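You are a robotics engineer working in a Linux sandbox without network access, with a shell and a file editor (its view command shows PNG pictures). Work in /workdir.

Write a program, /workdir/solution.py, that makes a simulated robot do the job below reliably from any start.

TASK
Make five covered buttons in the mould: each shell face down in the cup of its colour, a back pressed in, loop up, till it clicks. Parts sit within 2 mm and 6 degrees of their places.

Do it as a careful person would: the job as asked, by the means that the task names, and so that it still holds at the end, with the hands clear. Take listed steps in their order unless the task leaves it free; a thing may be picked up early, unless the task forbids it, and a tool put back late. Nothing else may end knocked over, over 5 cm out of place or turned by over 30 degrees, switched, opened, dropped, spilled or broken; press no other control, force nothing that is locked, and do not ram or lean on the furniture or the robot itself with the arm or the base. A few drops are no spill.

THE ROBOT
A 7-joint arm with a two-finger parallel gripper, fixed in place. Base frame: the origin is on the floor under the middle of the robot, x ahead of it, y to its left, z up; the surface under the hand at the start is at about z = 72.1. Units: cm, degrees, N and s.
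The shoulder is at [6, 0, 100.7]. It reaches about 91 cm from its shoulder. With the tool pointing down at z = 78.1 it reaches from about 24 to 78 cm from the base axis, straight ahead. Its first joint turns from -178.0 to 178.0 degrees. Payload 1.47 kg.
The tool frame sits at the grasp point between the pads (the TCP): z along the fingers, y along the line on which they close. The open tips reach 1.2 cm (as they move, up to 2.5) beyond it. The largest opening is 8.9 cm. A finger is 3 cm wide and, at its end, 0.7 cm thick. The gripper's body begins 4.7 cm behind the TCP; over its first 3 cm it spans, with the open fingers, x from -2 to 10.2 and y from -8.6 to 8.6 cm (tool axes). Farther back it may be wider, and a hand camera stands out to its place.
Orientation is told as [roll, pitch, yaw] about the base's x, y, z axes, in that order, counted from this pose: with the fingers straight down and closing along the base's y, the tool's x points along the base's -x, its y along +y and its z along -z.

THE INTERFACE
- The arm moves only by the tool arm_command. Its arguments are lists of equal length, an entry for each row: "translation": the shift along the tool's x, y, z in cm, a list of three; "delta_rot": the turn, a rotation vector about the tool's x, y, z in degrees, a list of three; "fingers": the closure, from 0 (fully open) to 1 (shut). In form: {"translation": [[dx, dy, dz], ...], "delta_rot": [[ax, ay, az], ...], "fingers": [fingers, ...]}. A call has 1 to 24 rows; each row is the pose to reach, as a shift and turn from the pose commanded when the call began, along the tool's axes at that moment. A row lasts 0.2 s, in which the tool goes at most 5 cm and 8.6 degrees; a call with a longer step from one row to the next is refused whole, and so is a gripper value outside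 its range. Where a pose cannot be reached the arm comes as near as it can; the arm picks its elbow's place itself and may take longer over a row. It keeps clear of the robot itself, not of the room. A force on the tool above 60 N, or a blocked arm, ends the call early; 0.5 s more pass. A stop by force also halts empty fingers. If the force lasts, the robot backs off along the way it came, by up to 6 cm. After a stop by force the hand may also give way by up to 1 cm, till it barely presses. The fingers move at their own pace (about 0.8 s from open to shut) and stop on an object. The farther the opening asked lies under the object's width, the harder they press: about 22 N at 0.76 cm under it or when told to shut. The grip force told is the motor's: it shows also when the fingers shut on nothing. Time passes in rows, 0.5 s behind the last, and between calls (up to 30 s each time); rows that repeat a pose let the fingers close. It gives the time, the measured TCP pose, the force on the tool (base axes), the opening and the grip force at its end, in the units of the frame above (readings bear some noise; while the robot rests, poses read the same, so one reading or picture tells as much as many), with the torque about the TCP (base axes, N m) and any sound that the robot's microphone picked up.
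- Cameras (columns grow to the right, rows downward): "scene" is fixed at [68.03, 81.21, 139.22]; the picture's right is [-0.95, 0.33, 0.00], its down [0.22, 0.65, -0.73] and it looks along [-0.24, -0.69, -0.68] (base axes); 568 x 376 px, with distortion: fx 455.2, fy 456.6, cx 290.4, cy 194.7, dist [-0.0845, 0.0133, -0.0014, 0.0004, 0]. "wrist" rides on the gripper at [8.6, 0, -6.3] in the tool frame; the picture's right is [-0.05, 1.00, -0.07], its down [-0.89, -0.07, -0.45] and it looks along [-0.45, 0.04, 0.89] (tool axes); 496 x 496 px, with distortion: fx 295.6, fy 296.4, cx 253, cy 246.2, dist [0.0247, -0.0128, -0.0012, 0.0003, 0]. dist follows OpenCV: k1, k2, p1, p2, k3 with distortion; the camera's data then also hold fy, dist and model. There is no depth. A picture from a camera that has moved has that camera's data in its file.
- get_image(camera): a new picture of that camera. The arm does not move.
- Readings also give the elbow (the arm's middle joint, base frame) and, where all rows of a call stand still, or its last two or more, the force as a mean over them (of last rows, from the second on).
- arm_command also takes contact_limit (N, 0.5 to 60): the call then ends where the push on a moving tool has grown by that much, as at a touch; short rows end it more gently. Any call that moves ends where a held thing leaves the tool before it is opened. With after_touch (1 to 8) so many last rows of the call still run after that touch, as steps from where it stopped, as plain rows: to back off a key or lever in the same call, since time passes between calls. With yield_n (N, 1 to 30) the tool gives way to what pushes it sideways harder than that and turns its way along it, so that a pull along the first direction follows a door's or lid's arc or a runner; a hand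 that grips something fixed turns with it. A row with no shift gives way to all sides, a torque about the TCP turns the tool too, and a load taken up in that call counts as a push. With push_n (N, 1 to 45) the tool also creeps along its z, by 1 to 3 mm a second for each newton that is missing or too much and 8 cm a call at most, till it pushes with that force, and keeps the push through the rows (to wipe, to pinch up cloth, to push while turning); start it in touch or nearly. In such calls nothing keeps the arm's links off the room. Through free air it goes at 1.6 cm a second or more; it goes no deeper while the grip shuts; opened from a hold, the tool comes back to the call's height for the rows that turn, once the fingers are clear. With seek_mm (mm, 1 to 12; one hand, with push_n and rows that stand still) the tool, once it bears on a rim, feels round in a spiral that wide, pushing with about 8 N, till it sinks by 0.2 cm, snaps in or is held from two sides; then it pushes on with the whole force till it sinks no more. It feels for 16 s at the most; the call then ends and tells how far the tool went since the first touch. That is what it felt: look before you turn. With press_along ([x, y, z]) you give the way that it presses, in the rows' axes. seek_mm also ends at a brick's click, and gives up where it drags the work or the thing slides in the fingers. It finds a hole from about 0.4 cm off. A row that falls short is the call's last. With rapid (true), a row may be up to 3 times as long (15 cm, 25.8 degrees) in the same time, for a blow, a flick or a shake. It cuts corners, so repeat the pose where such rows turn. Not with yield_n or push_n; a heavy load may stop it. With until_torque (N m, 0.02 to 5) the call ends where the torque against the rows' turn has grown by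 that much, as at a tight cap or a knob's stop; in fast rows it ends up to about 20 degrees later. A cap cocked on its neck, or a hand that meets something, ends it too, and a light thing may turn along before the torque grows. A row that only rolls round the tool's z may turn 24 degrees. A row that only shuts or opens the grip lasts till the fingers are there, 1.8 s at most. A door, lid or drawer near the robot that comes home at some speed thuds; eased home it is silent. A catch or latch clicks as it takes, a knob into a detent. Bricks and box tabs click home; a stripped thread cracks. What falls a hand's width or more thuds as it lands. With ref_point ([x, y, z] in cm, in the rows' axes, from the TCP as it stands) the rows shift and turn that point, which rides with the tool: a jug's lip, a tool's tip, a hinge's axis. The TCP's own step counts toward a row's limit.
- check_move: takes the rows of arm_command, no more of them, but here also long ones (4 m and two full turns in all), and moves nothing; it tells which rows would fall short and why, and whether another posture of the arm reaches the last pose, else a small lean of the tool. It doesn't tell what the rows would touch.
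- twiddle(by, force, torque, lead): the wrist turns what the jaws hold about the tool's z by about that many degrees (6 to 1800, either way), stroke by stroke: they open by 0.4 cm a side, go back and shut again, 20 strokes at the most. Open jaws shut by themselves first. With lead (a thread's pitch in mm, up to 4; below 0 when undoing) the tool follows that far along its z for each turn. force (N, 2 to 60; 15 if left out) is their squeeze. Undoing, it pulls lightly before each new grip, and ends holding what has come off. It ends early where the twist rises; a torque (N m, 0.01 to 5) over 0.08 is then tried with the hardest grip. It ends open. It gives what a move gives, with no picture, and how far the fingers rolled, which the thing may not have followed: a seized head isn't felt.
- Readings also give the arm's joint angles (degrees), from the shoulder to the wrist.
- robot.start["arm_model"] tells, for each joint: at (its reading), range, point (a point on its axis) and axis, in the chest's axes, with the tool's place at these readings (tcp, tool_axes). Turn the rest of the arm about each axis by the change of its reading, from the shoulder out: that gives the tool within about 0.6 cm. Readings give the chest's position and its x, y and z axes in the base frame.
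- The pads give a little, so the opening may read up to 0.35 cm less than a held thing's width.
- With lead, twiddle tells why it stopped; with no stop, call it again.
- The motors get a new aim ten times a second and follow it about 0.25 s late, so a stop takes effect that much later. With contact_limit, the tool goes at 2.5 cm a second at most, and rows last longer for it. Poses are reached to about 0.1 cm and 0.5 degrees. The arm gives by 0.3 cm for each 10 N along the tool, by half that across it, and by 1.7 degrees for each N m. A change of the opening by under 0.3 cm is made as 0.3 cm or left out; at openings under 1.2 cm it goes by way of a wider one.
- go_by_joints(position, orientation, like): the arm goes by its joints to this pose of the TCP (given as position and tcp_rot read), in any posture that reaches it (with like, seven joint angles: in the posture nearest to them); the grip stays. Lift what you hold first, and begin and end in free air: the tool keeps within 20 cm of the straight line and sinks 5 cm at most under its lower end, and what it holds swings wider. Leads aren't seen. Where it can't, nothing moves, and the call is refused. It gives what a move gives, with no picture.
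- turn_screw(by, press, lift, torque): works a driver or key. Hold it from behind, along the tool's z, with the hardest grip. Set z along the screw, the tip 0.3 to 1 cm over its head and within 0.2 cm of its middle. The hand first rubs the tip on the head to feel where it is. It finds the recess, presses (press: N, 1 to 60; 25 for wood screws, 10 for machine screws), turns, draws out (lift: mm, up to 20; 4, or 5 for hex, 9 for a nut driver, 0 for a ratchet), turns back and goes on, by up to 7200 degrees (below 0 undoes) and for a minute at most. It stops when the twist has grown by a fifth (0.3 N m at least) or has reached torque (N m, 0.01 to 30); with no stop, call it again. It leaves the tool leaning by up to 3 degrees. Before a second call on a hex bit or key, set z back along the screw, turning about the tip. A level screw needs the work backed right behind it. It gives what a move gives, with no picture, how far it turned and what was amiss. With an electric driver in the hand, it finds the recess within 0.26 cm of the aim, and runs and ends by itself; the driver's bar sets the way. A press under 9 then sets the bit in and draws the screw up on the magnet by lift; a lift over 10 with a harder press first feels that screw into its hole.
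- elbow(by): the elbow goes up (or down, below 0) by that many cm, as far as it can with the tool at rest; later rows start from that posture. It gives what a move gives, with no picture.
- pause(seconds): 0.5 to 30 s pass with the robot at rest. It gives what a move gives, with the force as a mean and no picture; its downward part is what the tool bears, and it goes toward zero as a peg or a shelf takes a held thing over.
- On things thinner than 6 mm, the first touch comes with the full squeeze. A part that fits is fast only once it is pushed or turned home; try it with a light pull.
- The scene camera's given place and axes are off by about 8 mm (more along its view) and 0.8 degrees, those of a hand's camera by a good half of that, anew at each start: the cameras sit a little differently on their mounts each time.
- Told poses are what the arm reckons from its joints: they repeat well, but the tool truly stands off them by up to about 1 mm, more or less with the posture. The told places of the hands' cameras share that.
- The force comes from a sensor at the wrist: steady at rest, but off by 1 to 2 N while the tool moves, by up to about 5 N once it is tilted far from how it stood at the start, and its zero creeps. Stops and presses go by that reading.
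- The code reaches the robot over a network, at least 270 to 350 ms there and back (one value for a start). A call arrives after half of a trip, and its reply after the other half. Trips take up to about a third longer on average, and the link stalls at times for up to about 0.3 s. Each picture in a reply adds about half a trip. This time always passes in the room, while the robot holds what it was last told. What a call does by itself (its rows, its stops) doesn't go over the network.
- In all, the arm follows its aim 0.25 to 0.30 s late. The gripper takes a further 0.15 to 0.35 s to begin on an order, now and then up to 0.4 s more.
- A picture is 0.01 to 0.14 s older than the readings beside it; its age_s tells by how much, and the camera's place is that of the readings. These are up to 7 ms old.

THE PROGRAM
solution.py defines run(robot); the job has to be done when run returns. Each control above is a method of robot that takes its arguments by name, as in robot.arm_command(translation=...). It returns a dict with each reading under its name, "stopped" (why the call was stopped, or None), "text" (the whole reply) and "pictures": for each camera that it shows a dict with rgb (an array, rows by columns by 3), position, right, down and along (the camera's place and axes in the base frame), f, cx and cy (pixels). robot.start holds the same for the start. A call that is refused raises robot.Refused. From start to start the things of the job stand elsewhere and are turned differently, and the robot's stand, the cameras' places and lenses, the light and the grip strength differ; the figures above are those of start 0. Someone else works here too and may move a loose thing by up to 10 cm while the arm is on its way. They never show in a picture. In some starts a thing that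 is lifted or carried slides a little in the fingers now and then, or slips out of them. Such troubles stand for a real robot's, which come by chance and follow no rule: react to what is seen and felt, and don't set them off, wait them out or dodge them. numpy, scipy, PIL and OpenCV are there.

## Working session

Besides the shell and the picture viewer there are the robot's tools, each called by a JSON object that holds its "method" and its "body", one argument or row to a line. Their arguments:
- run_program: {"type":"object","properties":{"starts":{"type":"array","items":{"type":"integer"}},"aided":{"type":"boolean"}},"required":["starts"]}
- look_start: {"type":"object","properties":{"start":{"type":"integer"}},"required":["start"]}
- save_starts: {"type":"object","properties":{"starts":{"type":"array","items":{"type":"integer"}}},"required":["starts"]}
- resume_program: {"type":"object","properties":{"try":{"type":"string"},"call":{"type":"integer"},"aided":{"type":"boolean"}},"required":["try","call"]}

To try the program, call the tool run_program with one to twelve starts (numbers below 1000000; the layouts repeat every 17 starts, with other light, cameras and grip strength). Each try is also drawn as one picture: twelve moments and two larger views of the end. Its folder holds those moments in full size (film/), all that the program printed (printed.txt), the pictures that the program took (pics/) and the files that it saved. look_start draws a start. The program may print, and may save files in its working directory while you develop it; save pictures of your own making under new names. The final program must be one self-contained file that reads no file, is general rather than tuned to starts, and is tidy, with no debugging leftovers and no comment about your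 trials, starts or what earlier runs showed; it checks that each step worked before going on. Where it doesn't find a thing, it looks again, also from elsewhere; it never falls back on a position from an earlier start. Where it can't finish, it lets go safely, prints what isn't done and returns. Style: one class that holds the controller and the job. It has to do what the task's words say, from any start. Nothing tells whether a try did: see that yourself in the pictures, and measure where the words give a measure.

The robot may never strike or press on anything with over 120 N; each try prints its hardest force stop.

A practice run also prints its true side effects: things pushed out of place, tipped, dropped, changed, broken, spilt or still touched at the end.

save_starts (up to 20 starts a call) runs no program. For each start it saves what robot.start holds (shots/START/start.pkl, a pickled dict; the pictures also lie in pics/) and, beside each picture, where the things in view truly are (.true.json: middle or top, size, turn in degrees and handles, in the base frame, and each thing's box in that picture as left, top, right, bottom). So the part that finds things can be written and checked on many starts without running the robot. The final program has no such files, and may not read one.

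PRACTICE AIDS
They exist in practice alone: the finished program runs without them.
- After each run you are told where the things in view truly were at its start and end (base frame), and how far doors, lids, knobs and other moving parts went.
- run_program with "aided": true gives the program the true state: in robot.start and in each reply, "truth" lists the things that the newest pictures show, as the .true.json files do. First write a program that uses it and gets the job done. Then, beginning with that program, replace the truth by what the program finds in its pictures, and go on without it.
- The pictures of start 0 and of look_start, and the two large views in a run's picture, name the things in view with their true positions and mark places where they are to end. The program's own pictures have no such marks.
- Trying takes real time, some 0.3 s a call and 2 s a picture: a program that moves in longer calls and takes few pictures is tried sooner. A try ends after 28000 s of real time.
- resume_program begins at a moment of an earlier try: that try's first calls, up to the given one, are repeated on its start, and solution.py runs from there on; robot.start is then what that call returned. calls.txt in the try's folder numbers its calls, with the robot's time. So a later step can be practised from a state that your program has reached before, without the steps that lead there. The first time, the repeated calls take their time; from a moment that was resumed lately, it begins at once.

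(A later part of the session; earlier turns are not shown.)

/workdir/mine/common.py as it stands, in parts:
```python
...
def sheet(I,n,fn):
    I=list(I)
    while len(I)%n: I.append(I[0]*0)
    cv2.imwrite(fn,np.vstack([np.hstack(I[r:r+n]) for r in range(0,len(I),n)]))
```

```bash
cd /workdir && ls -la . src mine runs && cat src/a_head.py src/b_cam.py src/c_mould.py
```

```text
.:
total 60
drwxr-xr-x  8 agent agent  4096 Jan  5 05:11 .
drwxr-xr-x 22 root  root   4096 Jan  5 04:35 ..
drwxr-xr-x  2 agent agent  4096 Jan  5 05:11 mine
drwxr-xr-x  2 agent agent  4096 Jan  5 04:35 pics
drwxr-xr-x 18 agent agent  4096 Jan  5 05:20 runs
drwxr-xr-x 59 agent agent  4096 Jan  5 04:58 shots
-rw-r--r--  1 agent agent 26175 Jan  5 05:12 solution.py
drwxr-xr-x  2 agent agent  4096 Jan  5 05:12 src
drwxr-xr-x  3 agent agent  4096 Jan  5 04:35 start0

mine:
total 23324
drwxr-xr-x 2 agent agent    4096 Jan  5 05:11 .
drwxr-xr-x 8 agent agent    4096 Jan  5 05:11 ..
-rw-r--r-- 1 agent agent    8603 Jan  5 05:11 S.py
-rw-r--r-- 1 agent agent    2970 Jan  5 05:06 base.py
-rw-r--r-- 1 agent agent     560 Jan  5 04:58 common.py
-rw-r--r-- 1 agent agent 2544208 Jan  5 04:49 e0.png
-rw-r--r-- 1 agent agent 2279703 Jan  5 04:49 e1.png
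-rw-r--r-- 1 agent agent    1932 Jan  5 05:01 geo.py
-rw-r--r-- 1 agent agent  109795 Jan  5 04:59 lay.png
-rw-r--r-- 1 agent agent   37925 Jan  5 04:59 layouts.pkl
-rw-r--r-- 1 agent agent    2046 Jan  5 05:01 m1.py
-rw-r--r-- 1 agent agent    2635 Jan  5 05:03 m2.py
-rw-r--r-- 1 agent agent    1301 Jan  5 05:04 m3.py
-rw-r--r-- 1 agent agent 2407960 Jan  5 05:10 o.png
-rw-r--r-- 1 agent agent 3105659 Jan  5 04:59 s.png
-rw-r--r-- 1 agent agent 2972756 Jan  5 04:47 scenes0.png
-rw-r--r-- 1 agent agent 2651607 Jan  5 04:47 scenes1.png
-rw-r--r-- 1 agent agent     518 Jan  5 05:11 t1.py
-rw-r--r-- 1 agent agent 3196531 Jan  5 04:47 wrists0.png
-rw-r--r-- 1 agent agent 2936595 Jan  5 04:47 wrists1.png
-rw-r--r-- 1 agent agent     288 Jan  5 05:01 x0.npy
-rw-r--r-- 1 agent agent 1568763 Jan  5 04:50 z.png

runs:
total 72
drwxr-xr-x 18 agent agent 4096 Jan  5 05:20 .
drwxr-xr-x  8 agent agent 4096 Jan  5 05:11 ..
drwxr-xr-x  4 agent agent 4096 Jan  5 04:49 002_start0
drwxr-xr-x  4 agent agent 4096 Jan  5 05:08 005_start0
drwxr-xr-x  4 agent agent 4096 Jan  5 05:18 006_start2
drwxr-xr-x  4 agent agent 4096 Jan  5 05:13 006_start3
drwxr-xr-x  4 agent agent 4096 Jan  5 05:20 007_start0
drwxr-xr-x  4 agent agent 4096 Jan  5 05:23 007_start1
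drwxr-xr-x  4 agent agent 4096 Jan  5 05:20 007_start10
drwxr-xr-x  4 agent agent 4096 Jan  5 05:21 007_start11
drwxr-xr-x  4 agent agent 4096 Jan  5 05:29 007_start12
drwxr-xr-x  4 agent agent 4096 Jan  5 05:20 007_start13
drwxr-xr-x  4 agent agent 4096 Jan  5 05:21 007_start4
drwxr-xr-x  4 agent agent 4096 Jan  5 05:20 007_start5
drwxr-xr-x  4 agent agent 4096 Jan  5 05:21 007_start6
drwxr-xr-x  4 agent agent 4096 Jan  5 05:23 007_start7
drwxr-xr-x  4 agent agent 4096 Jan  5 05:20 007_start8
drwxr-xr-x  4 agent agent 4096 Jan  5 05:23 007_start9

src:
total 28
drwxr-xr-x 2 agent agent 4096 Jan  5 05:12 .
drwxr-xr-x 8 agent agent 4096 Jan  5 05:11 ..
-rw-r--r-- 1 agent agent 2886 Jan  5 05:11 a_head.py
-rw-r--r-- 1 agent agent 2983 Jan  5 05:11 b_cam.py
-rw-r--r-- 1 agent agent 2734 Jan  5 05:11 c_mould.py
-rw-r--r-- 1 agent agent 4433 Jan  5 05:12 m_motion0.py
"""Make five covered buttons: seat each shell in the cup of its colour and snap a back into it.

Lengths are in cm, angles in degrees, forces in N.  A hand pose is the vector
[x, y, z, spin, out, side]: the point between the fingertips, the hand's turn about its own axis
(0: camera on the side away from the robot) and its lean away from the robot and sideways.
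"""
import itertools
from types import SimpleNamespace

import cv2
import numpy as np
from scipy import ndimage
from scipy.optimize import least_squares
from scipy.spatial.transform import Rotation

# The mould and the parts at nominal size; their common scale is measured.
CUP_PLACES = np.array([[-6.0, 2.9], [0.0, 2.9], [6.0, 2.9], [-3.0, -2.9], [3.0, -2.9]])
CUP_SIZES = ("large", "large", "large", "small", "small")
PLATE_HALF = np.array([9.25, 6.0])
PLATE_TOP, CUP_FLOOR, CUP_TOP = 1.2, 1.8, 2.5
CUP_RADIUS = {"large": 2.4, "small": 1.95}
SHELL_RADIUS = {"large": 1.9, "small": 1.45}
LINING_RADIUS = {"large": 1.4, "small": 0.95}
BACK_RADIUS = {"large": 1.63, "small": 1.18}
SHELL_FLOOR, LINING_TOP, SHELL_TOP = 0.6, 0.65, 1.1
DISC_TOP, LOOP_TOP, LOOP_HALF = 0.45, 1.65, np.array([0.6, 0.19])
PAINT = {"red": (185, 55, 60), "green": (60, 125, 75), "blue": (45, 70, 135),
         "yellow": (225, 185, 60), "pink": (225, 135, 165)}
COLOURS = {"large": ("red", "green", "blue"), "small": ("yellow", "pink")}

TABLE_ABOUT = 72.1
FULL_OPENING = 8.9
TIP_REACH = 2.5
POINTING_DOWN = np.diag([-1.0, 1.0, -1.0])
UP = np.array([0.0, 0.0, 1.0])


# ---------------------------------------------------------------- geometry

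def unit(v):
    return v / np.maximum(np.linalg.norm(v, axis=-1, keepdims=True), 1e-9)


def wrap(angle, period=360.0):
    return (angle + period / 2) % period - period / 2


def heading(angle):
    """Level unit vectors at these angles."""
    a = np.radians(angle)
    return np.stack([np.cos(a), np.sin(a), np.zeros_like(a)], -1)


def turned(xy, angle):
    """Plane vectors turned by an angle."""
    c, s = np.cos(np.radians(angle)), np.sin(np.radians(angle))
    return np.stack([c * xy[..., 0] - s * xy[..., 1], s * xy[..., 0] + c * xy[..., 1]], -1)


def at_height(xy, z):
    xy = np.asarray(xy, float)
    return np.concatenate([xy, np.broadcast_to(z, xy.shape[:-1])[..., None]], -1)


def spokes(count):
    return heading(np.arange(count) * 360.0 / count)


def grid(*axes):
    """All combinations of the values, along a last axis."""
    return np.stack(np.meshgrid(*axes, indexing="ij"), -1)


def turn_matrix(vector):
    return Rotation.from_rotvec(vector, degrees=True).as_matrix()


def tool_axes(tcp_rot):
    return Rotation.from_euler("xyz", tcp_rot, degrees=True).as_matrix() @ POINTING_DOWN


def tip_reach(opening):
    """How far the fingertips lie beyond the TCP; they swing on links of 5.5 cm."""
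    return TIP_REACH - 5.5 + np.sqrt(5.5 ** 2 - (opening / 2 - 0.9) ** 2)


# ---------------------------------------------------------------- pictures

def make_view(picture, reading=None):
    """A picture with its camera; with the arm's reading, the hand in it is masked."""
    axes = np.array([picture["right"], picture["down"], picture["along"]], float).T
    view = SimpleNamespace(
        rgb=np.asarray(picture["rgb"], np.float32),
        told_place=np.array(picture["position"], float),
        told_axes=Rotation.from_matrix(axes).as_matrix(),
        focal=np.array([picture["f"], picture.get("fy", picture["f"])]),
        middle=np.array([picture["cx"], picture["cy"]]),
        dist=np.array(picture.get("dist", np.zeros(5)), float))
    remount(view, np.zeros(6))
    view.open = np.ones(view.rgb.shape[:2], np.uint8)
    return view


def remount(view, mount):
    """Correct the camera's told pose by a shift and a turn in its own axes."""
    view.place = view.told_place + view.told_axes @ mount[:3]
    view.axes = view.told_axes @ turn_matrix(mount[3:])


def project(view, points):
    """Pixels of points; those behind or far beside the camera land outside the picture."""
    q = (points - view.place) @ view.axes
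    depth = np.maximum(q[..., 2], 1e-3)
    x, y = np.clip(q[..., 0] / depth, -1.6, 1.6), np.clip(q[..., 1] / depth, -1.6, 1.6)
    r = x * x + y * y
    k1, k2, p1, p2, k3 = view.dist
    gain = 1 + r * (k1 + r * (k2 + r * k3))
    bent = np.stack([x * gain + 2 * p1 * x * y + p2 * (r + 2 * x * x),
                     y * gain + p1 * (r + 2 * y * y) + 2 * p2 * x * y], -1)
    return bent * view.focal + view.middle


def colours_at(view, pixels):
    """Colours at an array of pixels, rows by columns by 2."""
    return cv2.remap(view.rgb, pixels.astype(np.float32), None, cv2.INTER_CUBIC,
                     borderMode=cv2.BORDER_REPLICATE).clip(0, 255)


def mask_at(mask, pixels):
    """A mask's values at pixels, false outside the picture."""
    u, v = np.rint(pixels[..., 0]).astype(int), np.rint(pixels[..., 1]).astype(int)
    inside = (u >= 0) & (v >= 0) & (u < mask.shape[1]) & (v < mask.shape[0])
    return inside & (mask[v * inside, u * inside] > 0)


def plan_view(view, centre, half, z, step):
    """The picture laid onto a level plane: its points, their colours and which are in sight."""
    line = np.arange(-round(half / step), round(half / step) + 1) * step
    xy = grid(centre[0] + line, centre[1] + line)
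    pixels = project(view, at_height(xy, z))
    return xy, colours_at(view, pixels), mask_at(view.open, pixels)


def tint(rgb):
    """Colour without brightness; a colour cast adds a constant to it."""
    level = np.log(np.asarray(rgb, np.float32) + 10.0)
    return level - level.mean(-1, keepdims=True)


def peaks(score, spacing, least, most):
    """Indices of the highest local maxima of a map."""
    found = np.argwhere((score == ndimage.maximum_filter(score, spacing)) & (score > least))
    return [tuple(i) for i in found[np.argsort(-score[tuple(found.T)])[:most]]]


# ---------------------------------------------------------------- the mould

def cup_places(mould):
    return mould.xy + turned(CUP_PLACES * mould.scale, mould.yaw)


def spot_mould(view, centre, half, table):
    """Find the five painted cups on their grey plate roughly; None if they don't show."""
    rims = np.concatenate([place + (CUP_RADIUS[size] - 0.5) * spokes(8)[:, :2]
                           for place, size in zip(CUP_PLACES, CUP_SIZES)])
    bare = np.array([[-7.5, -4.5], [7.5, -4.5], [-7.5, -2.5], [7.5, -2.5], [0.0, -4.8]])
    probes = np.concatenate([rims, bare])
    heights = table + np.repeat([CUP_TOP, PLATE_TOP], [len(rims), len(bare)])
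    orders = [a + b for a in itertools.permutations(COLOURS["large"])
              for b in itertools.permutations(COLOURS["small"])]
    order_index = np.array([[list(PAINT).index(name) for name in order] for order in orders])
    paints = tint(list(PAINT.values()))

    def best_of(guesses):
        xy = guesses[:, None, :2] + turned(probes * guesses[:, 3, None, None], guesses[:, 2:3])
        pixels = project(view, at_height(xy, heights))
        tints, seen = tint(colours_at(view, pixels)), mask_at(view.open, pixels)
        plate = tints[:, len(rims):]
        cast = np.median(plate, axis=1, keepdims=True).clip(-0.12, 0.12)
        misses = np.linalg.norm((tints[:, :len(rims)] - cast)[:, :, None] - paints, axis=-1)
        misses = np.minimum(misses / np.linalg.norm(paints, axis=1), 1.0)
        misses[~seen[:, :len(rims)]] = 0.6
        misses = misses.reshape(len(guesses), 5, 8, 5).mean(2)
        costs = misses[:, np.arange(5), order_index].mean(-1)
        costs += 0.4 * np.linalg.norm(plate - cast, axis=-1).clip(0, 0.4).mean(1, keepdims=True)
        guess, order = np.unravel_index(costs.argmin(), costs.shape)
        return costs[guess, order], guesses[guess], orders[order]

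    xy, colours, seen = plan_view(view, centre, half, table + CUP_TOP, 0.5)
    tints = tint(colours)
    blueness = cv2.GaussianBlur((tints[..., 2] - tints[..., :2].max(-1)).clip(0) * seen, (0, 0), 3)
    found = []
    for peak in peaks(blueness, 9, 0.06, 12):
        guesses = [[*(xy[peak] - turned(place, yaw)), yaw, 1.0]
                   for place in CUP_PLACES[:3] for yaw in range(0, 360, 6)]
        cost, guess, order = best_of(np.array(guesses))
        for stride in (1.0, 0.6, 0.3, 0.15):
            steps = grid(*[[-1, 0, 1]] * 4).reshape(-1, 4) * [0.6, 0.6, 4.0, 0.04] * stride
            cost, guess, order = best_of(guess + steps)
        found.append(SimpleNamespace(xy=guess[:2], yaw=guess[2], scale=guess[3], colours=order, cost=cost))
    return min((mould for mould in found if mould.cost < 0.55), key=lambda m: m.cost, default=None)
```

```bash
cd /workdir && cat src/m_motion0.py && cat mine/common.py && cat mine/geo.py && cat mine/m1.py
```

```text
class ButtonMaker:
    def __init__(self, robot):
        self.robot = robot
        self.reading = robot.start
        model = robot.start["arm_model"]
        points = np.array(model["point"], float)
        self.shoulder = np.array(robot.start["chest position"], float) + points[0]
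        self.upper_arm = np.linalg.norm(points[3] - points[0])
        self.forearm = np.linalg.norm(points[5] - points[3])
        behind = points[5] - np.array(model["tcp"], float)
        self.wrist_back = TIP_REACH - behind @ np.array(model["axis"][6], float)
        self.wrist_aside = np.linalg.norm(np.cross(behind, model["axis"][6]))
        self.pose = self.measured()
        self.opening = FULL_OPENING
        self.table = TABLE_ABOUT
        self.mount = np.zeros(6)

    def bearing(self, place):
        return np.degrees(np.arctan2(place[..., 1] - self.shoulder[1], place[..., 0] - self.shoulder[0]))

    def distance(self, place):
        return np.linalg.norm(place[..., :2] - self.shoulder[:2], axis=-1)

    def place_at(self, distance, bearing):
        return self.shoulder[:2] + np.asarray(distance)[..., None] * heading(bearing)[..., :2]

    def axes(self, pose):
        """The tool's axes at one pose or at a row of poses."""
        bearing = self.bearing(pose)
        lean = turned(np.stack([pose[..., 5], -pose[..., 4]], -1), bearing)
        yaw = np.asarray(bearing + 180.0 + pose[..., 3])
        return turn_matrix(at_height(lean, 0.0)) @ turn_matrix(yaw[..., None] * UP) @ POINTING_DOWN

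    def measured(self):
        """The hand's pose by the last reading."""
        axes = tool_axes(self.reading["tcp_rot"])
        tip = np.array(self.reading["position"], float) + TIP_REACH * axes[:, 2]
        lean = unit(np.cross(-UP, axes[:, 2])) * np.degrees(np.arccos(np.clip(-axes[2, 2], -1, 1)))
        upright = turn_matrix(-lean) @ axes
        bearing = self.bearing(tip)
        side, inward = turned(lean[:2], -bearing)
        return np.array([*tip, wrap(np.degrees(np.arctan2(upright[1, 0], upright[0, 0])) - bearing), -inward, side])

    def sweep(self, start, end, stride):
        """Poses on an arc round the shoulder, no more than a stride and a row's turn apart."""
        a, b = (np.array([self.distance(p), self.bearing(p), *p[2:]]) for p in (start, end))
        change = b - a
        change[1] = wrap(change[1])
        turn = abs(change[1] + change[3]) + np.linalg.norm(change[4:]) + 0.5 * min(abs(change[1]), abs(change[3]))
        length = np.linalg.norm([change[0], np.radians(change[1]) * max(a[0], b[0]), change[2]])
        count = max(1, int(np.ceil(max(length / stride, turn / 8.0))))
        rows = a + change * np.linspace(0, 1, count + 1)[1:, None]
        return np.column_stack([self.place_at(rows[:, 0], rows[:, 1]), rows[:, 2:]])

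    def command(self, rows, **options):
        """Send poses as one call; true if the hand ended at the last of them."""
        start, axes = self.axes(self.pose), self.axes(rows)
        shifts = (rows[:, :3] - TIP_REACH * axes[:, :, 2]) - (self.pose[:3] - TIP_REACH * start[:, 2])
        self.reading = self.robot.arm_command(
            translation=(shifts @ start).tolist(),
            delta_rot=Rotation.from_matrix(start.T @ axes).as_rotvec(degrees=True).tolist(),
            fingers=[float(np.clip(1 - self.opening / FULL_OPENING, 0, 1))] * len(rows), **options)
        now = self.measured()
        miss = np.abs(now - rows[-1])
        arrived = not self.reading["stopped"] and miss[:3].max() < 0.3 and miss[3:].max() < 1.0
        self.pose = rows[-1].copy() if arrived else now
        if not arrived: print('not arrived', miss.round(2), self.reading['text'])
        return arrived

    def move(self, *poses, stride=4.4, **options):
        stops = [self.pose, *(np.asarray(pose, float) for pose in poses)]
        rows = np.concatenate([self.sweep(a, b, stride) for a, b in zip(stops, stops[1:])])
        return all(self.command(part, **options) for part in np.array_split(rows, -(-len(rows) // 22)))

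    def wrist(self, poses):
        along = self.axes(poses)[..., 2]
        top = poses[..., :3] - self.wrist_back * along
        reach = top - self.shoulder
        return top - self.wrist_aside * unit(reach - (reach * along).sum(-1, keepdims=True) * along)

    def look(self, tag=None):
        self.robot.tag = tag
        return make_view(self.robot.get_image(camera="wrist")["pictures"]["wrist"], self.reading)

import pickle,cv2,numpy as np,json,os
def truth(i):
    t={}
    for c in ('scene','wrist'):
        for x in json.load(open(f'/workdir/shots/{i}/pics/000_{c}.true.json'))['things']:
            t[(x['name'],tuple(x['centre']))]=x
    return list(t.values())
def start(i): return pickle.load(open(f'/workdir/shots/{i}/start.pkl','rb'))
def starts(): return sorted(int(s) for s in os.listdir('/workdir/shots'))
def sheet(I,n,fn):
    I=list(I)
    while len(I)%n: I.append(I[0]*0)
    cv2.imwrite(fn,np.vstack([np.hstack(I[r:r+n]) for r in range(0,len(I),n)]))
from common import *
from scipy.spatial.transform import Rotation as Rot
from scipy.optimize import least_squares
DOWN=np.diag([-1.,1,-1])
def rot_of(rpy): return Rot.from_euler('xyz',rpy,degrees=True).as_matrix()@DOWN
class View:
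    def __init__(s,p):
        s.rgb=p['rgb']; s.img=p['rgb'].astype(np.float32)
        s.c0=np.array(p['position'],float); s.R0=Rot.from_matrix(np.array([p['right'],p['down'],p['along']]).T).as_matrix()
        s.f=np.array([p['f'],p.get('fy',p['f'])]); s.pp=np.array([p['cx'],p['cy']]); s.d=np.array(p.get('dist',np.zeros(5)))
        s.fix(np.zeros(6))
    def fix(s,x):
        s.c=s.c0+s.R0@x[:3]; s.R=s.R0@Rot.from_rotvec(x[3:6],degrees=True).as_matrix(); return s
    def project(s,P):
        q=(np.asarray(P)-s.c)@s.R; x=q[...,0]/q[...,2]; y=q[...,1]/q[...,2]; r=x*x+y*y
        k1,k2,p1,p2,k3=s.d; g=1+r*(k1+r*(k2+r*k3))
        return np.stack([x*g+2*p1*x*y+p2*(r+2*x*x), y*g+p1*(r+2*y*y)+2*p2*x*y],-1)*s.f+s.pp
    def sample(s,uv):
        return cv2.remap(s.img,uv[...,0].astype(np.float32),uv[...,1].astype(np.float32),cv2.INTER_CUBIC,borderMode=cv2.BORDER_REPLICATE)
    def ray(s,uv):
        K=np.array([[s.f[0],0,s.pp[0]],[0,s.f[1],s.pp[1]],[0,0,1]])
        n=cv2.undistortPoints(np.array(uv,float).reshape(-1,1,2),K,s.d).reshape(-1,2)
        return np.c_[n,np.ones(len(n))]@s.R.T
    def hit(s,uv,z):
        d=s.ray(uv); return s.c+d*((z-s.c[2])/d[:,2:])
def circ(c,r,a): return np.asarray(c)+r*np.stack([np.cos(a),np.sin(a),0*a],-1)
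def edges(v,c,r,a,w):
    uv=v.project(circ(c,r,a)); t=v.project(circ(c,r,a+1e-3))-uv; n=np.stack([t[:,1],-t[:,0]],-1); n/=np.linalg.norm(n,axis=1)[:,None]
    s=np.arange(-w,w+.01,.125)
    P=uv[:,None]+n[:,None]*s[None,:,None]
    g=np.linalg.norm(v.sample(P+n[:,None]*.75)-v.sample(P-n[:,None]*.75),axis=-1)
    k=g.argmax(1); ok=(k>0)&(k<len(s)-1)&(g.max(1)>12)&(uv.min(1)>4)&(uv.max(1)<491)
    return a[ok],(uv+n*s[k][:,None])[ok],n[ok]
from geo import *
L=pickle.load(open('../runs/002_start0/log.pkl','rb'))
V=[View(r['pictures']['wrist']) for _,_,r in L]
px=[(331,211),(257,245),(188,276),(262,156),(183,195)]
C=V[0].hit(px,74.6); print(C)
a=np.radians(-48); C=np.array([[-5.8,2.75],[.1,2.7],[6,2.65],[-2.86,-2.97],[3.06,-3.05]])@np.array([[np.cos(a),np.sin(a)],[-np.sin(a),np.cos(a)]])+[59.8,20.6]
x=np.r_[[ 0.019,0.193,0.203,-0.151,-0.047,0.642],C[:,:2].ravel(),2.38,1.93,74.6,1.65]
A=np.linspace(0,2*np.pi,72,endpoint=False)
for it,(w,vs) in enumerate([(5,range(5)),(4,range(5)),(3,range(5)),(2,range(5)),(1.5,range(5))]):
    obs=[]
    for i in vs:
        v=V[i].fix(x)
        for k in range(5):
            r=x[16+(k>2)]
            for low in (0,1):
                c=np.r_[x[6+2*k:8+2*k],x[18]-low*x[19]]
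                a=A
                if low:
                    P=circ(c,r,A); d=v.c-P; d/=np.linalg.norm(d,axis=1)[:,None]; a=A[((P-c)*d).sum(1)/r>0.2]
                    if len(a)==0: continue
                obs.append((i,k,low)+edges(v,c,r,a,w))
    def res(x):
        for v in V[:5]: v.fix(x)
        return np.concatenate([((V[i].project(circ(np.r_[x[6+2*k:8+2*k],x[18]-low*x[19]],x[16+(k>2)],a))-uv)*n).sum(1) for i,k,low,a,uv,n in obs]+[x[:3]/.25,x[3:6]/.25,[(x[18]-74.57)/0.02]])
    s=least_squares(res,x,loss='soft_l1',f_scale=.3); x=s.x
    print(np.median(abs(s.fun)),x[:6].round(3),x[16:].round(3))
c=x[6:16].reshape(5,2)-[59.8,20.6]; a=np.radians(-48); print((c@np.array([[np.cos(a),-np.sin(a)],[np.sin(a),np.cos(a)]])).round(3))
print(np.linalg.norm(c[:,None]-c,axis=-1).round(3))
np.save('x0.npy',x)
I=[]
for i in (2,3,4,1):
    v=V[i].fix(x); im=cv2.resize(v.rgb[:,:,::-1],None,fx=2,fy=2,interpolation=cv2.INTER_CUBIC)
    for k in range(5):
        r=x[16+(k>2)]
        for rr,dz in ((r,0),(r,-x[19]),(r-.3,0),(r-.45,-.15),(r-.45,-.7)):
            for p in v.project(circ(np.r_[x[6+2*k:8+2*k],x[18]+dz],rr,A[::2])): cv2.circle(im,tuple(((p*2+.5)*16).astype(int)),8,(255,255,255),-1,cv2.LINE_AA,4)
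    I.append(im[150:900])
sheet(I,2,'o.png')
```

```bash
cd /workdir && sed -n '/^class ButtonMaker/,$p' solution.py | sed -n '75,200p' | cut -c1-260; cat mine/m2.py; python3 -c "
import pickle
d=pickle.load(open('runs/007_start0/log.pkl','rb'))
for t,r,g in d['log']: print(t, r['position'], r['joint angles'], r['gripper_width'])
print(d['log'][0][2]['truth'])
print(d['start']['arm_model'])
"
```

```text
    def wrist(self, poses):
        along = self.axes(poses)[..., 2]
        top = poses[..., :3] - self.wrist_back * along
        reach = top - self.shoulder
        return top - self.wrist_aside * unit(reach - (reach * along).sum(-1, keepdims=True) * along)

    def look(self, tag=None):
        self.robot.tag = tag
        return make_view(self.robot.get_image(camera="wrist")["pictures"]["wrist"], self.reading)


import pickle
LAY={0: [('red button shell', [59.7, 2.6], 0, 72.1), ('green button shell', [51.5, 8.7], 0, 72.1), ('blue button shell', [46.9, 16.5], 0, 72.1), ('yellow button shell', [80.0, -2.7], 0, 72.1), ('pink button shell', [42.5, 39.3], 0, 72.1), ('large button back',
class Rec:
    def __init__(s,robot): s.r=robot; s.start=robot.start; s.last=robot.start; s.log=[]; s.tag=None
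    def __getattr__(s,n):
        def f(**k):
            o=getattr(s.r,n)(**k)
            if 'position' in o: s.last=o
            if n=='get_image': s.log.append((s.tag,s.last,o))
            return o
        return f
def run(robot):
    robot=Rec(robot)
    try: collect(robot)
    finally: pickle.dump(dict(start=robot.start,log=robot.log),open('log.pkl','wb'))
def collect(robot):
    J=ButtonMaker(robot)
    t=[t for t in robot.start['truth'] if t['name']=='red button shell'][0]
    lay=[v for v in LAY.values() if any(n==t['name'] and np.linalg.norm(np.subtract(c,t['centre'][:2]))<.5 for n,c,_,_ in v)][0]
    z0=t['foot_top_z'][0]
    rng=np.random.default_rng(int(robot.start['position'][0]*100+1000))
    m=min((m for m in (spot_mould(make_view(p),J.shoulder,90,J.table) for p in robot.start['pictures'].values()) if m),key=lambda m:m.cost)
    b=J.bearing(m.xy)
    J.move(np.r_[J.pose[:2],108,J.pose[3:]])
    goal=np.r_[J.place_at(48,b),108,0,0,0]; R=J.axes(goal)
    J.reading=robot.go_by_joints(position=(goal[:3]-TIP_REACH*R[:,2]).tolist(),orientation=Rotation.from_matrix(R@POINTING_DOWN).as_euler('xyz',degrees=True).tolist(),like=[float(b),0,0,100,0,80,0])
    J.pose=goal
    for r,a,out in ((48,0,20),(48,-32,20),(74,-36,28),(74,-12,28),(74,12,28),(74,36,28),(48,32,20)):
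        J.move(np.r_[J.place_at(r,b+a),J.table+28,0,out,0]); J.look('survey')
        print(J.reading['joint angles'])
    tall=[np.array(c) for n,c,tilt,_ in lay if tilt==90]
    J.move(np.r_[m.xy-3*heading(b)[:2],z0+28,0 if not tall else -150,0,0])
    for spin,h,out in ((-150,9,0),(-90,5,0),(0,13,0),(0,6,0),(90,12,8),(150,5,0)):
        if tall and spin==0: continue
        p=np.r_[m.xy-3*heading(b)[:2]*bool(tall),z0+h,spin,out,0]
        if tall and spin==90:
            J.move(np.r_[J.pose[:2],z0+22,J.pose[3:]],np.r_[p[:2],z0+22,p[3:]])
        J.move(p); J.look('mould')
    J.opening=5.3
    for n,c,_,_ in sorted((x for x in lay if 'shell' in x[0] or 'back' in x[0]),key=lambda x:J.bearing(np.array(x[1]))):
        c=np.array(c)
        near=tall and np.linalg.norm(tall[0]-c)<19
        p=np.r_[c,z0+(25 if near else rng.uniform(5,7)),rng.uniform(-150,150),0,0]
        if J.distance(c)>66: p[3]*=.3; p[2]=max(p[2],z0+7.5)
        while np.linalg.norm(J.wrist(p)-J.shoulder)>J.upper_arm+J.forearm-1.2: p[4]+=1
        hi=z0+(26 if tall else 12)
        J.opening=5.3 if 'shell' in n else 1.8
        J.move(np.r_[J.pose[:2],hi,J.pose[3],J.pose[4]+10,0],np.r_[p[:2],hi,p[3],p[4]+10,0],p); J.look((n,c))
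        print(n,p.round(1),J.reading['joint angles'])
    J.move(np.r_[J.pose[:2],z0+26,J.pose[3],J.pose[4]+10,0])
from geo import *
L=pickle.load(open('../runs/002_start0/log.pkl','rb'))
x0=np.load('x0.npy')
V=[View(r['pictures']['wrist']).fix(x0) for _,_,r in L]
z0=74.603-2.463; s=.985
A=np.linspace(0,2*np.pi,72,endpoint=False)
def fit(c,r,h,vs,ws=(6,4,3,2,1.5),side=None):
    x=np.r_[c,z0+h,r]
    for w in ws:
        obs=[]
        for i in vs:
            a=A
            if side is not None:
                P=circ(x[:3],x[3],A); d=V[i].c-P; d/=np.linalg.norm(d,axis=1)[:,None]; a=A[side*((P-x[:3])*d).sum(1)/x[3]>-0.1]
            obs.append((i,)+edges(V[i],x[:3],x[3],a,w))
        q=least_squares(lambda x:np.concatenate([((V[i].project(circ(x[:3],x[3],a))-uv)*n).sum(1) for i,a,uv,n in obs]),x,loss='cauchy',f_scale=.5); x=q.x
    print('xy',x[:2].round(3),'h %.3f r %.3f res %.2f'%((x[2]-z0)/s,x[3]/s,np.median(abs(q.fun)))); return x
print('grey floor');g=fit([37,33],1.35,.4,[8,9,10,11],side=-1)
print('pink floor');p=fit([42.5,39.3],.9,.4,[8,10,11],side=-1)
print('green floor');gr=fit([51.5,8.7],1.35,.4,[4,5,6,7],side=-1)
print('grey rim');fit(g[:2],1.87,1.08,[8,9,10,11],(2,1.5,1.5),side=-1)
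print('pink rim');fit(p[:2],1.43,1.08,[8,10,11],(2,1.5,1.5),side=-1)
print('back');b=fit([43.2,30.9],1.6,.4,[8,9,10,11],side=-1)
def crop(i,c,curves,half):
    v=V[i]; u=v.project(np.r_[c[:2],z0+.6]); k=600/(2*half)
    M=np.array([[k,0,300-k*u[0]],[0,k,300-k*u[1]]]); im=cv2.warpAffine(v.rgb[:,:,::-1],M,(600,600),flags=cv2.INTER_CUBIC)
    for P in curves:
        for q in v.project(P)@M[:,:2].T+M[:,2]: cv2.circle(im,tuple((q*16).astype(int)),12,(255,255,0),-1,cv2.LINE_AA,4)
    return im
def shell(c,r): return [circ(np.r_[c[:2],z0+h*s],rr*s,A[::2]) for rr,h in ((r,1.1),(r,0),(r-.25,.95),(r-.25,.4))]
def back(c):
    a=np.radians(33); u=np.array([np.cos(a),np.sin(a),0]); w=np.array([-u[1],u[0],0])
    K=[np.r_[c[:2],z0]+s*(u*.6*i+w*.2*j+[0,0,h]) for i in(-1,1) for j in (-1,1) for h in np.linspace(.45,1.65,5)]
    return [circ(np.r_[c[:2],z0+h*s],1.63*s,A[::2]) for h in (0,.45)]+[np.array(K)]
sheet([crop(7,gr,shell(gr,1.9),65),crop(10,p,shell(p,1.45),75),crop(10,g,shell(g,1.9),85),crop(9,b,back(b),50),crop(10,b,back(b),50),crop(11,b,back(b),40)],3,'o.png')
# fingers in tool frame
for i,pts in ((16,[(724-496,1307-992),(757-496,1305-992)]),(15,[(212,1307-992),(277,1303-992)])):
    a=L[i][1]; R=rot_of(a['tcp_rot']); c=R.T@(V[i].c-a['position']); d=V[i].ray(pts)@R
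    print(c+d*((2.5-c[2])/d[:,2:]))
i=9; a=L[i][1]; R=rot_of(a['tcp_rot']); c=R.T@(V[i].c-a['position'])
for y,pts in ((-4.435,[(106,358),(125,410),(106,495)]),(4.435,[(381,333),(372,385),(425,495)])):
    d=V[i].ray(pts)@R; print(c+d*((y-c[1])/d[:,1:2]))
survey [50.07, 16.86, 102.48] [28.2, -15.6, -6.8, 130.1, -2.6, 45.4, 2.1] 8.87
survey [52.25, -9.07, 102.41] [10.1, -16.6, -19.7, 130.4, -8.0, 45.3, 5.8] 8.87
survey [76.42, -18.96, 102.32] [1.1, 32.9, -22.8, 75.4, 17.0, 46.5, -9.2] 8.87
survey [77.98, 11.19, 102.31] [18.8, 31.6, -13.7, 75.9, 10.0, 45.6, -5.5] 8.87
survey [67.06, 39.58, 102.33] [38.2, 30.9, -7.2, 76.3, 5.1, 45.2, -2.9] 8.87
survey [45.68, 60.93, 102.27] [55.6, 30.7, 1.9, 76.5, -1.6, 45.0, 0.8] 8.87
survey [34.43, 37.65, 102.53] [54.5, -15.5, -1.4, 130.0, -0.5, 45.5, 0.5] 8.87
mould [59.17, 20.31, 83.55] [49.0, 31.8, -32.7, 101.7, 20.8, 52.9, 136.5] 8.87
mould [59.13, 20.32, 79.6] [39.8, 33.2, -21.4, 103.5, 15.9, 46.5, 79.5] 8.87
mould [59.12, 20.39, 87.61] [26.3, 24.1, -6.1, 100.6, 3.1, 55.4, -2.3] 8.87
mould [59.17, 20.35, 80.65] [25.7, 30.3, -5.4, 103.5, 3.9, 46.4, -2.6] 8.87
mould [58.86, 20.18, 86.61] [10.5, 19.7, 11.2, 111.7, -5.7, 41.0, -86.0] 8.87
mould [59.22, 20.34, 79.68] [4.5, 32.7, 18.5, 103.4, -13.6, 46.2, -141.1] 8.87
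('large button back', array([63. , -5.6])) [63.0, -5.61, 80.32] [23.3, 36.0, -33.5, 101.9, 25.2, 49.6, 131.7] 1.8
('yellow button shell', array([80. , -2.7])) [79.65, -2.72, 82.08] [1.2, 62.0, -7.5, 47.9, 7.5, 63.5, 23.2] 5.3
('red button shell', array([59.7,  2.6])) [59.64, 2.58, 79.64] [-8.2, 26.5, 11.7, 112.2, -7.6, 42.1, -71.8] 5.3
('small button back', array([66.8,  9.8])) [66.82, 9.81, 79.63] [-3.0, 40.5, 15.3, 89.7, -12.7, 51.7, -85.7] 1.8
('green button shell', array([51.5,  8.7])) [51.46, 8.65, 80.76] [6.2, 13.3, 4.5, 129.5, -1.1, 37.3, 34.0] 5.3
('small button back', array([79.4, 21.8])) [78.82, 21.62, 82.06] [11.1, 63.9, 12.3, 46.7, -12.5, 58.2, -23.2] 1.8
('blue button shell', array([46.9, 16.5])) [46.87, 16.42, 81.0] [5.7, 10.0, 16.1, 134.1, -4.6, 36.7, -1.3] 5.3
('large button back', array([43.2, 30.9])) [43.26, 30.9, 80.63] [16.9, 18.0, 23.2, 124.7, -11.3, 39.1, 17.1] 1.8
('large button back', array([51.1, 48. ])) [51.04, 47.99, 81.01] [38.8, 47.6, 11.8, 74.2, -9.9, 59.4, 89.2] 1.8
('grey button shell', array([37., 33.])) [37.02, 32.99, 81.01] [37.2, 11.5, 9.5, 131.6, -2.9, 37.1, 125.3] 5.27
('pink button shell', array([42.5, 39.3])) [42.48, 39.33, 81.61] [38.0, 24.1, 9.8, 111.9, -6.0, 44.5, 112.5] 5.3
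[{'name': 'red button shell', 'centre': [59.7, 2.6, 72.7], 'size': [3.7, 3.7, 1.1], 'yaw': -14.0, 'tilt': 0, 'foot_top_z': [72.1, 73.2]}, {'name': 'green button shell', 'centre': [51.5, 8.7, 72.7], 'size': [3.7, 3.7, 1.1], 'yaw': -134.0, 'tilt': 0, 'foot_top_z': [72.1, 73.2]}, {'name': 'blue button shell', 'centre': [46.9, 16.5, 72.7], 'size': [3.7, 3.7, 1.1], 'yaw': 132.0, 'tilt': 0, 'foot_top_z': [72.1, 73.2]}, {'name': 'yellow button shell', 'centre': [80.0, -2.7, 72.7], 'size': [2.9, 2.9, 1.1], 'yaw': -27.0, 'tilt': 0, 'foot_top_z': [72.1, 73.2]}, {'name': 'pink button shell', 'centre': [42.5, 39.3, 72.7], 'size': [2.9, 2.9, 1.1], 'yaw': 126.0, 'tilt': 0, 'foot_top_z': [72.1, 73.2]}, {'name': 'large button back', 'centre': [51.1, 48.0, 72.9], 'size': [3.2, 3.2, 1.6], 'yaw': -22.0, 'tilt': 0, 'foot_top_z': [72.1, 73.7]}, {'name': 'large button back', 'centre': [43.2, 30.9, 72.9], 'size': [3.2, 3.2, 1.6], 'yaw': 33.0, 'tilt': 0, 'foot_top_z': [72.1, 73.7]}, {'name': 'large button back', 'centre': [63.0, -5.6, 72.9], 'size': [3.2, 3.2, 1.6], 'yaw': 10.0, 'tilt': 0, 'foot_top_z': [72.1, 73.7]}, {'name': 'small button back', 'centre': [66.8, 9.8, 72.9], 'size': [2.3, 2.3, 1.6], 'yaw': 168.0, 'tilt': 0, 'foot_top_z': [72.1, 73.7]}, {'name': 'small button back', 'centre': [79.4, 21.8, 72.9], 'size': [2.3, 2.3, 1.6], 'yaw': 168.0, 'tilt': 0, 'foot_top_z': [72.1, 73.7]}, {'name': 'button mould', 'centre': [59.8, 20.6, 73.3], 'size': [18.2, 11.8, 2.5], 'yaw': -48.0, 'tilt': 0, 'foot_top_z': [72.1, 74.6]}, {'name': 'grey button shell', 'centre': [37.0, 33.0, 72.7], 'size': [3.7, 3.7, 1.1], 'yaw': 117.0, 'tilt': 0, 'foot_top_z': [72.1, 73.2]}, {'name': 'lint roller', 'centre': [68.3, 35.6, 74.6], 'size': [20.9, 4.9, 4.9], 'yaw': 87.0, 'tilt': 0, 'foot_top_z': [72.1, 77.1], 'handles':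 [[68.0, 30.1, 74.6]]}]
{'at': [96.4, -39.35, -62.54, 122.18, -34.8, 80.66, -133.14], 'range': [[-175.0, 175.0], [-116.0, 118.0], [-175.0, 175.0], [-3.0, 181.0], [-175.0, 175.0], [-95.0, 178.0], [-175.0, 175.0]], 'point': [[6.0, 0.0, 0.0], [6.0, 0.0, 0.0], [8.07, -18.46, 22.66], [12.49, -16.08, 24.19], [39.55, 6.29, 24.85], [39.55, 6.29, 24.85], [44.74, 11.81, 15.13]], 'axis': [[0.0, 0.0, 1.0], [-0.9938, -0.1115, 0.0], [0.0707, -0.6301, 0.7733], [-0.5348, 0.6304, 0.5626], [0.6751, 0.7193, -0.1643], [-0.7292, 0.6843, -0.0004], [-0.0011, -0.0017, -1.0]], 'slides': [False, False, False, False, False, False, False], 'tcp': [44.72, 11.79, 0.15], 'tool_axes': [[-1.0, 0.0007, 0.0011], [0.0007, 1.0, -0.0017], [-0.0011, -0.0017, -1.0]]}
```

```bash
cd /workdir/mine && cat > data.py <<'E'
from common import *
import glob
LAY=pickle.load(open('/workdir/mine/layouts.pkl','rb'))
def logs():
    out={}
    for f in sorted(glob.glob('/workdir/runs/00[6789]_start*/log.pkl')):
        out[int(f.split('start')[1].split('/')[0])]=f
    return dict(sorted(out.items()))
def load(i): return pickle.load(open(logs()[i],'rb'))
E
python3 -c "
from data import *
d=load(0)
I=[g['pictures']['wrist']['rgb'][:,:,::-1] for t,r,g in d['log']]
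sheet([cv2.resize(i,(380,380),interpolation=cv2.INTER_AREA) for i in I],5,'s.png')
"
```

```text
(no output)
```

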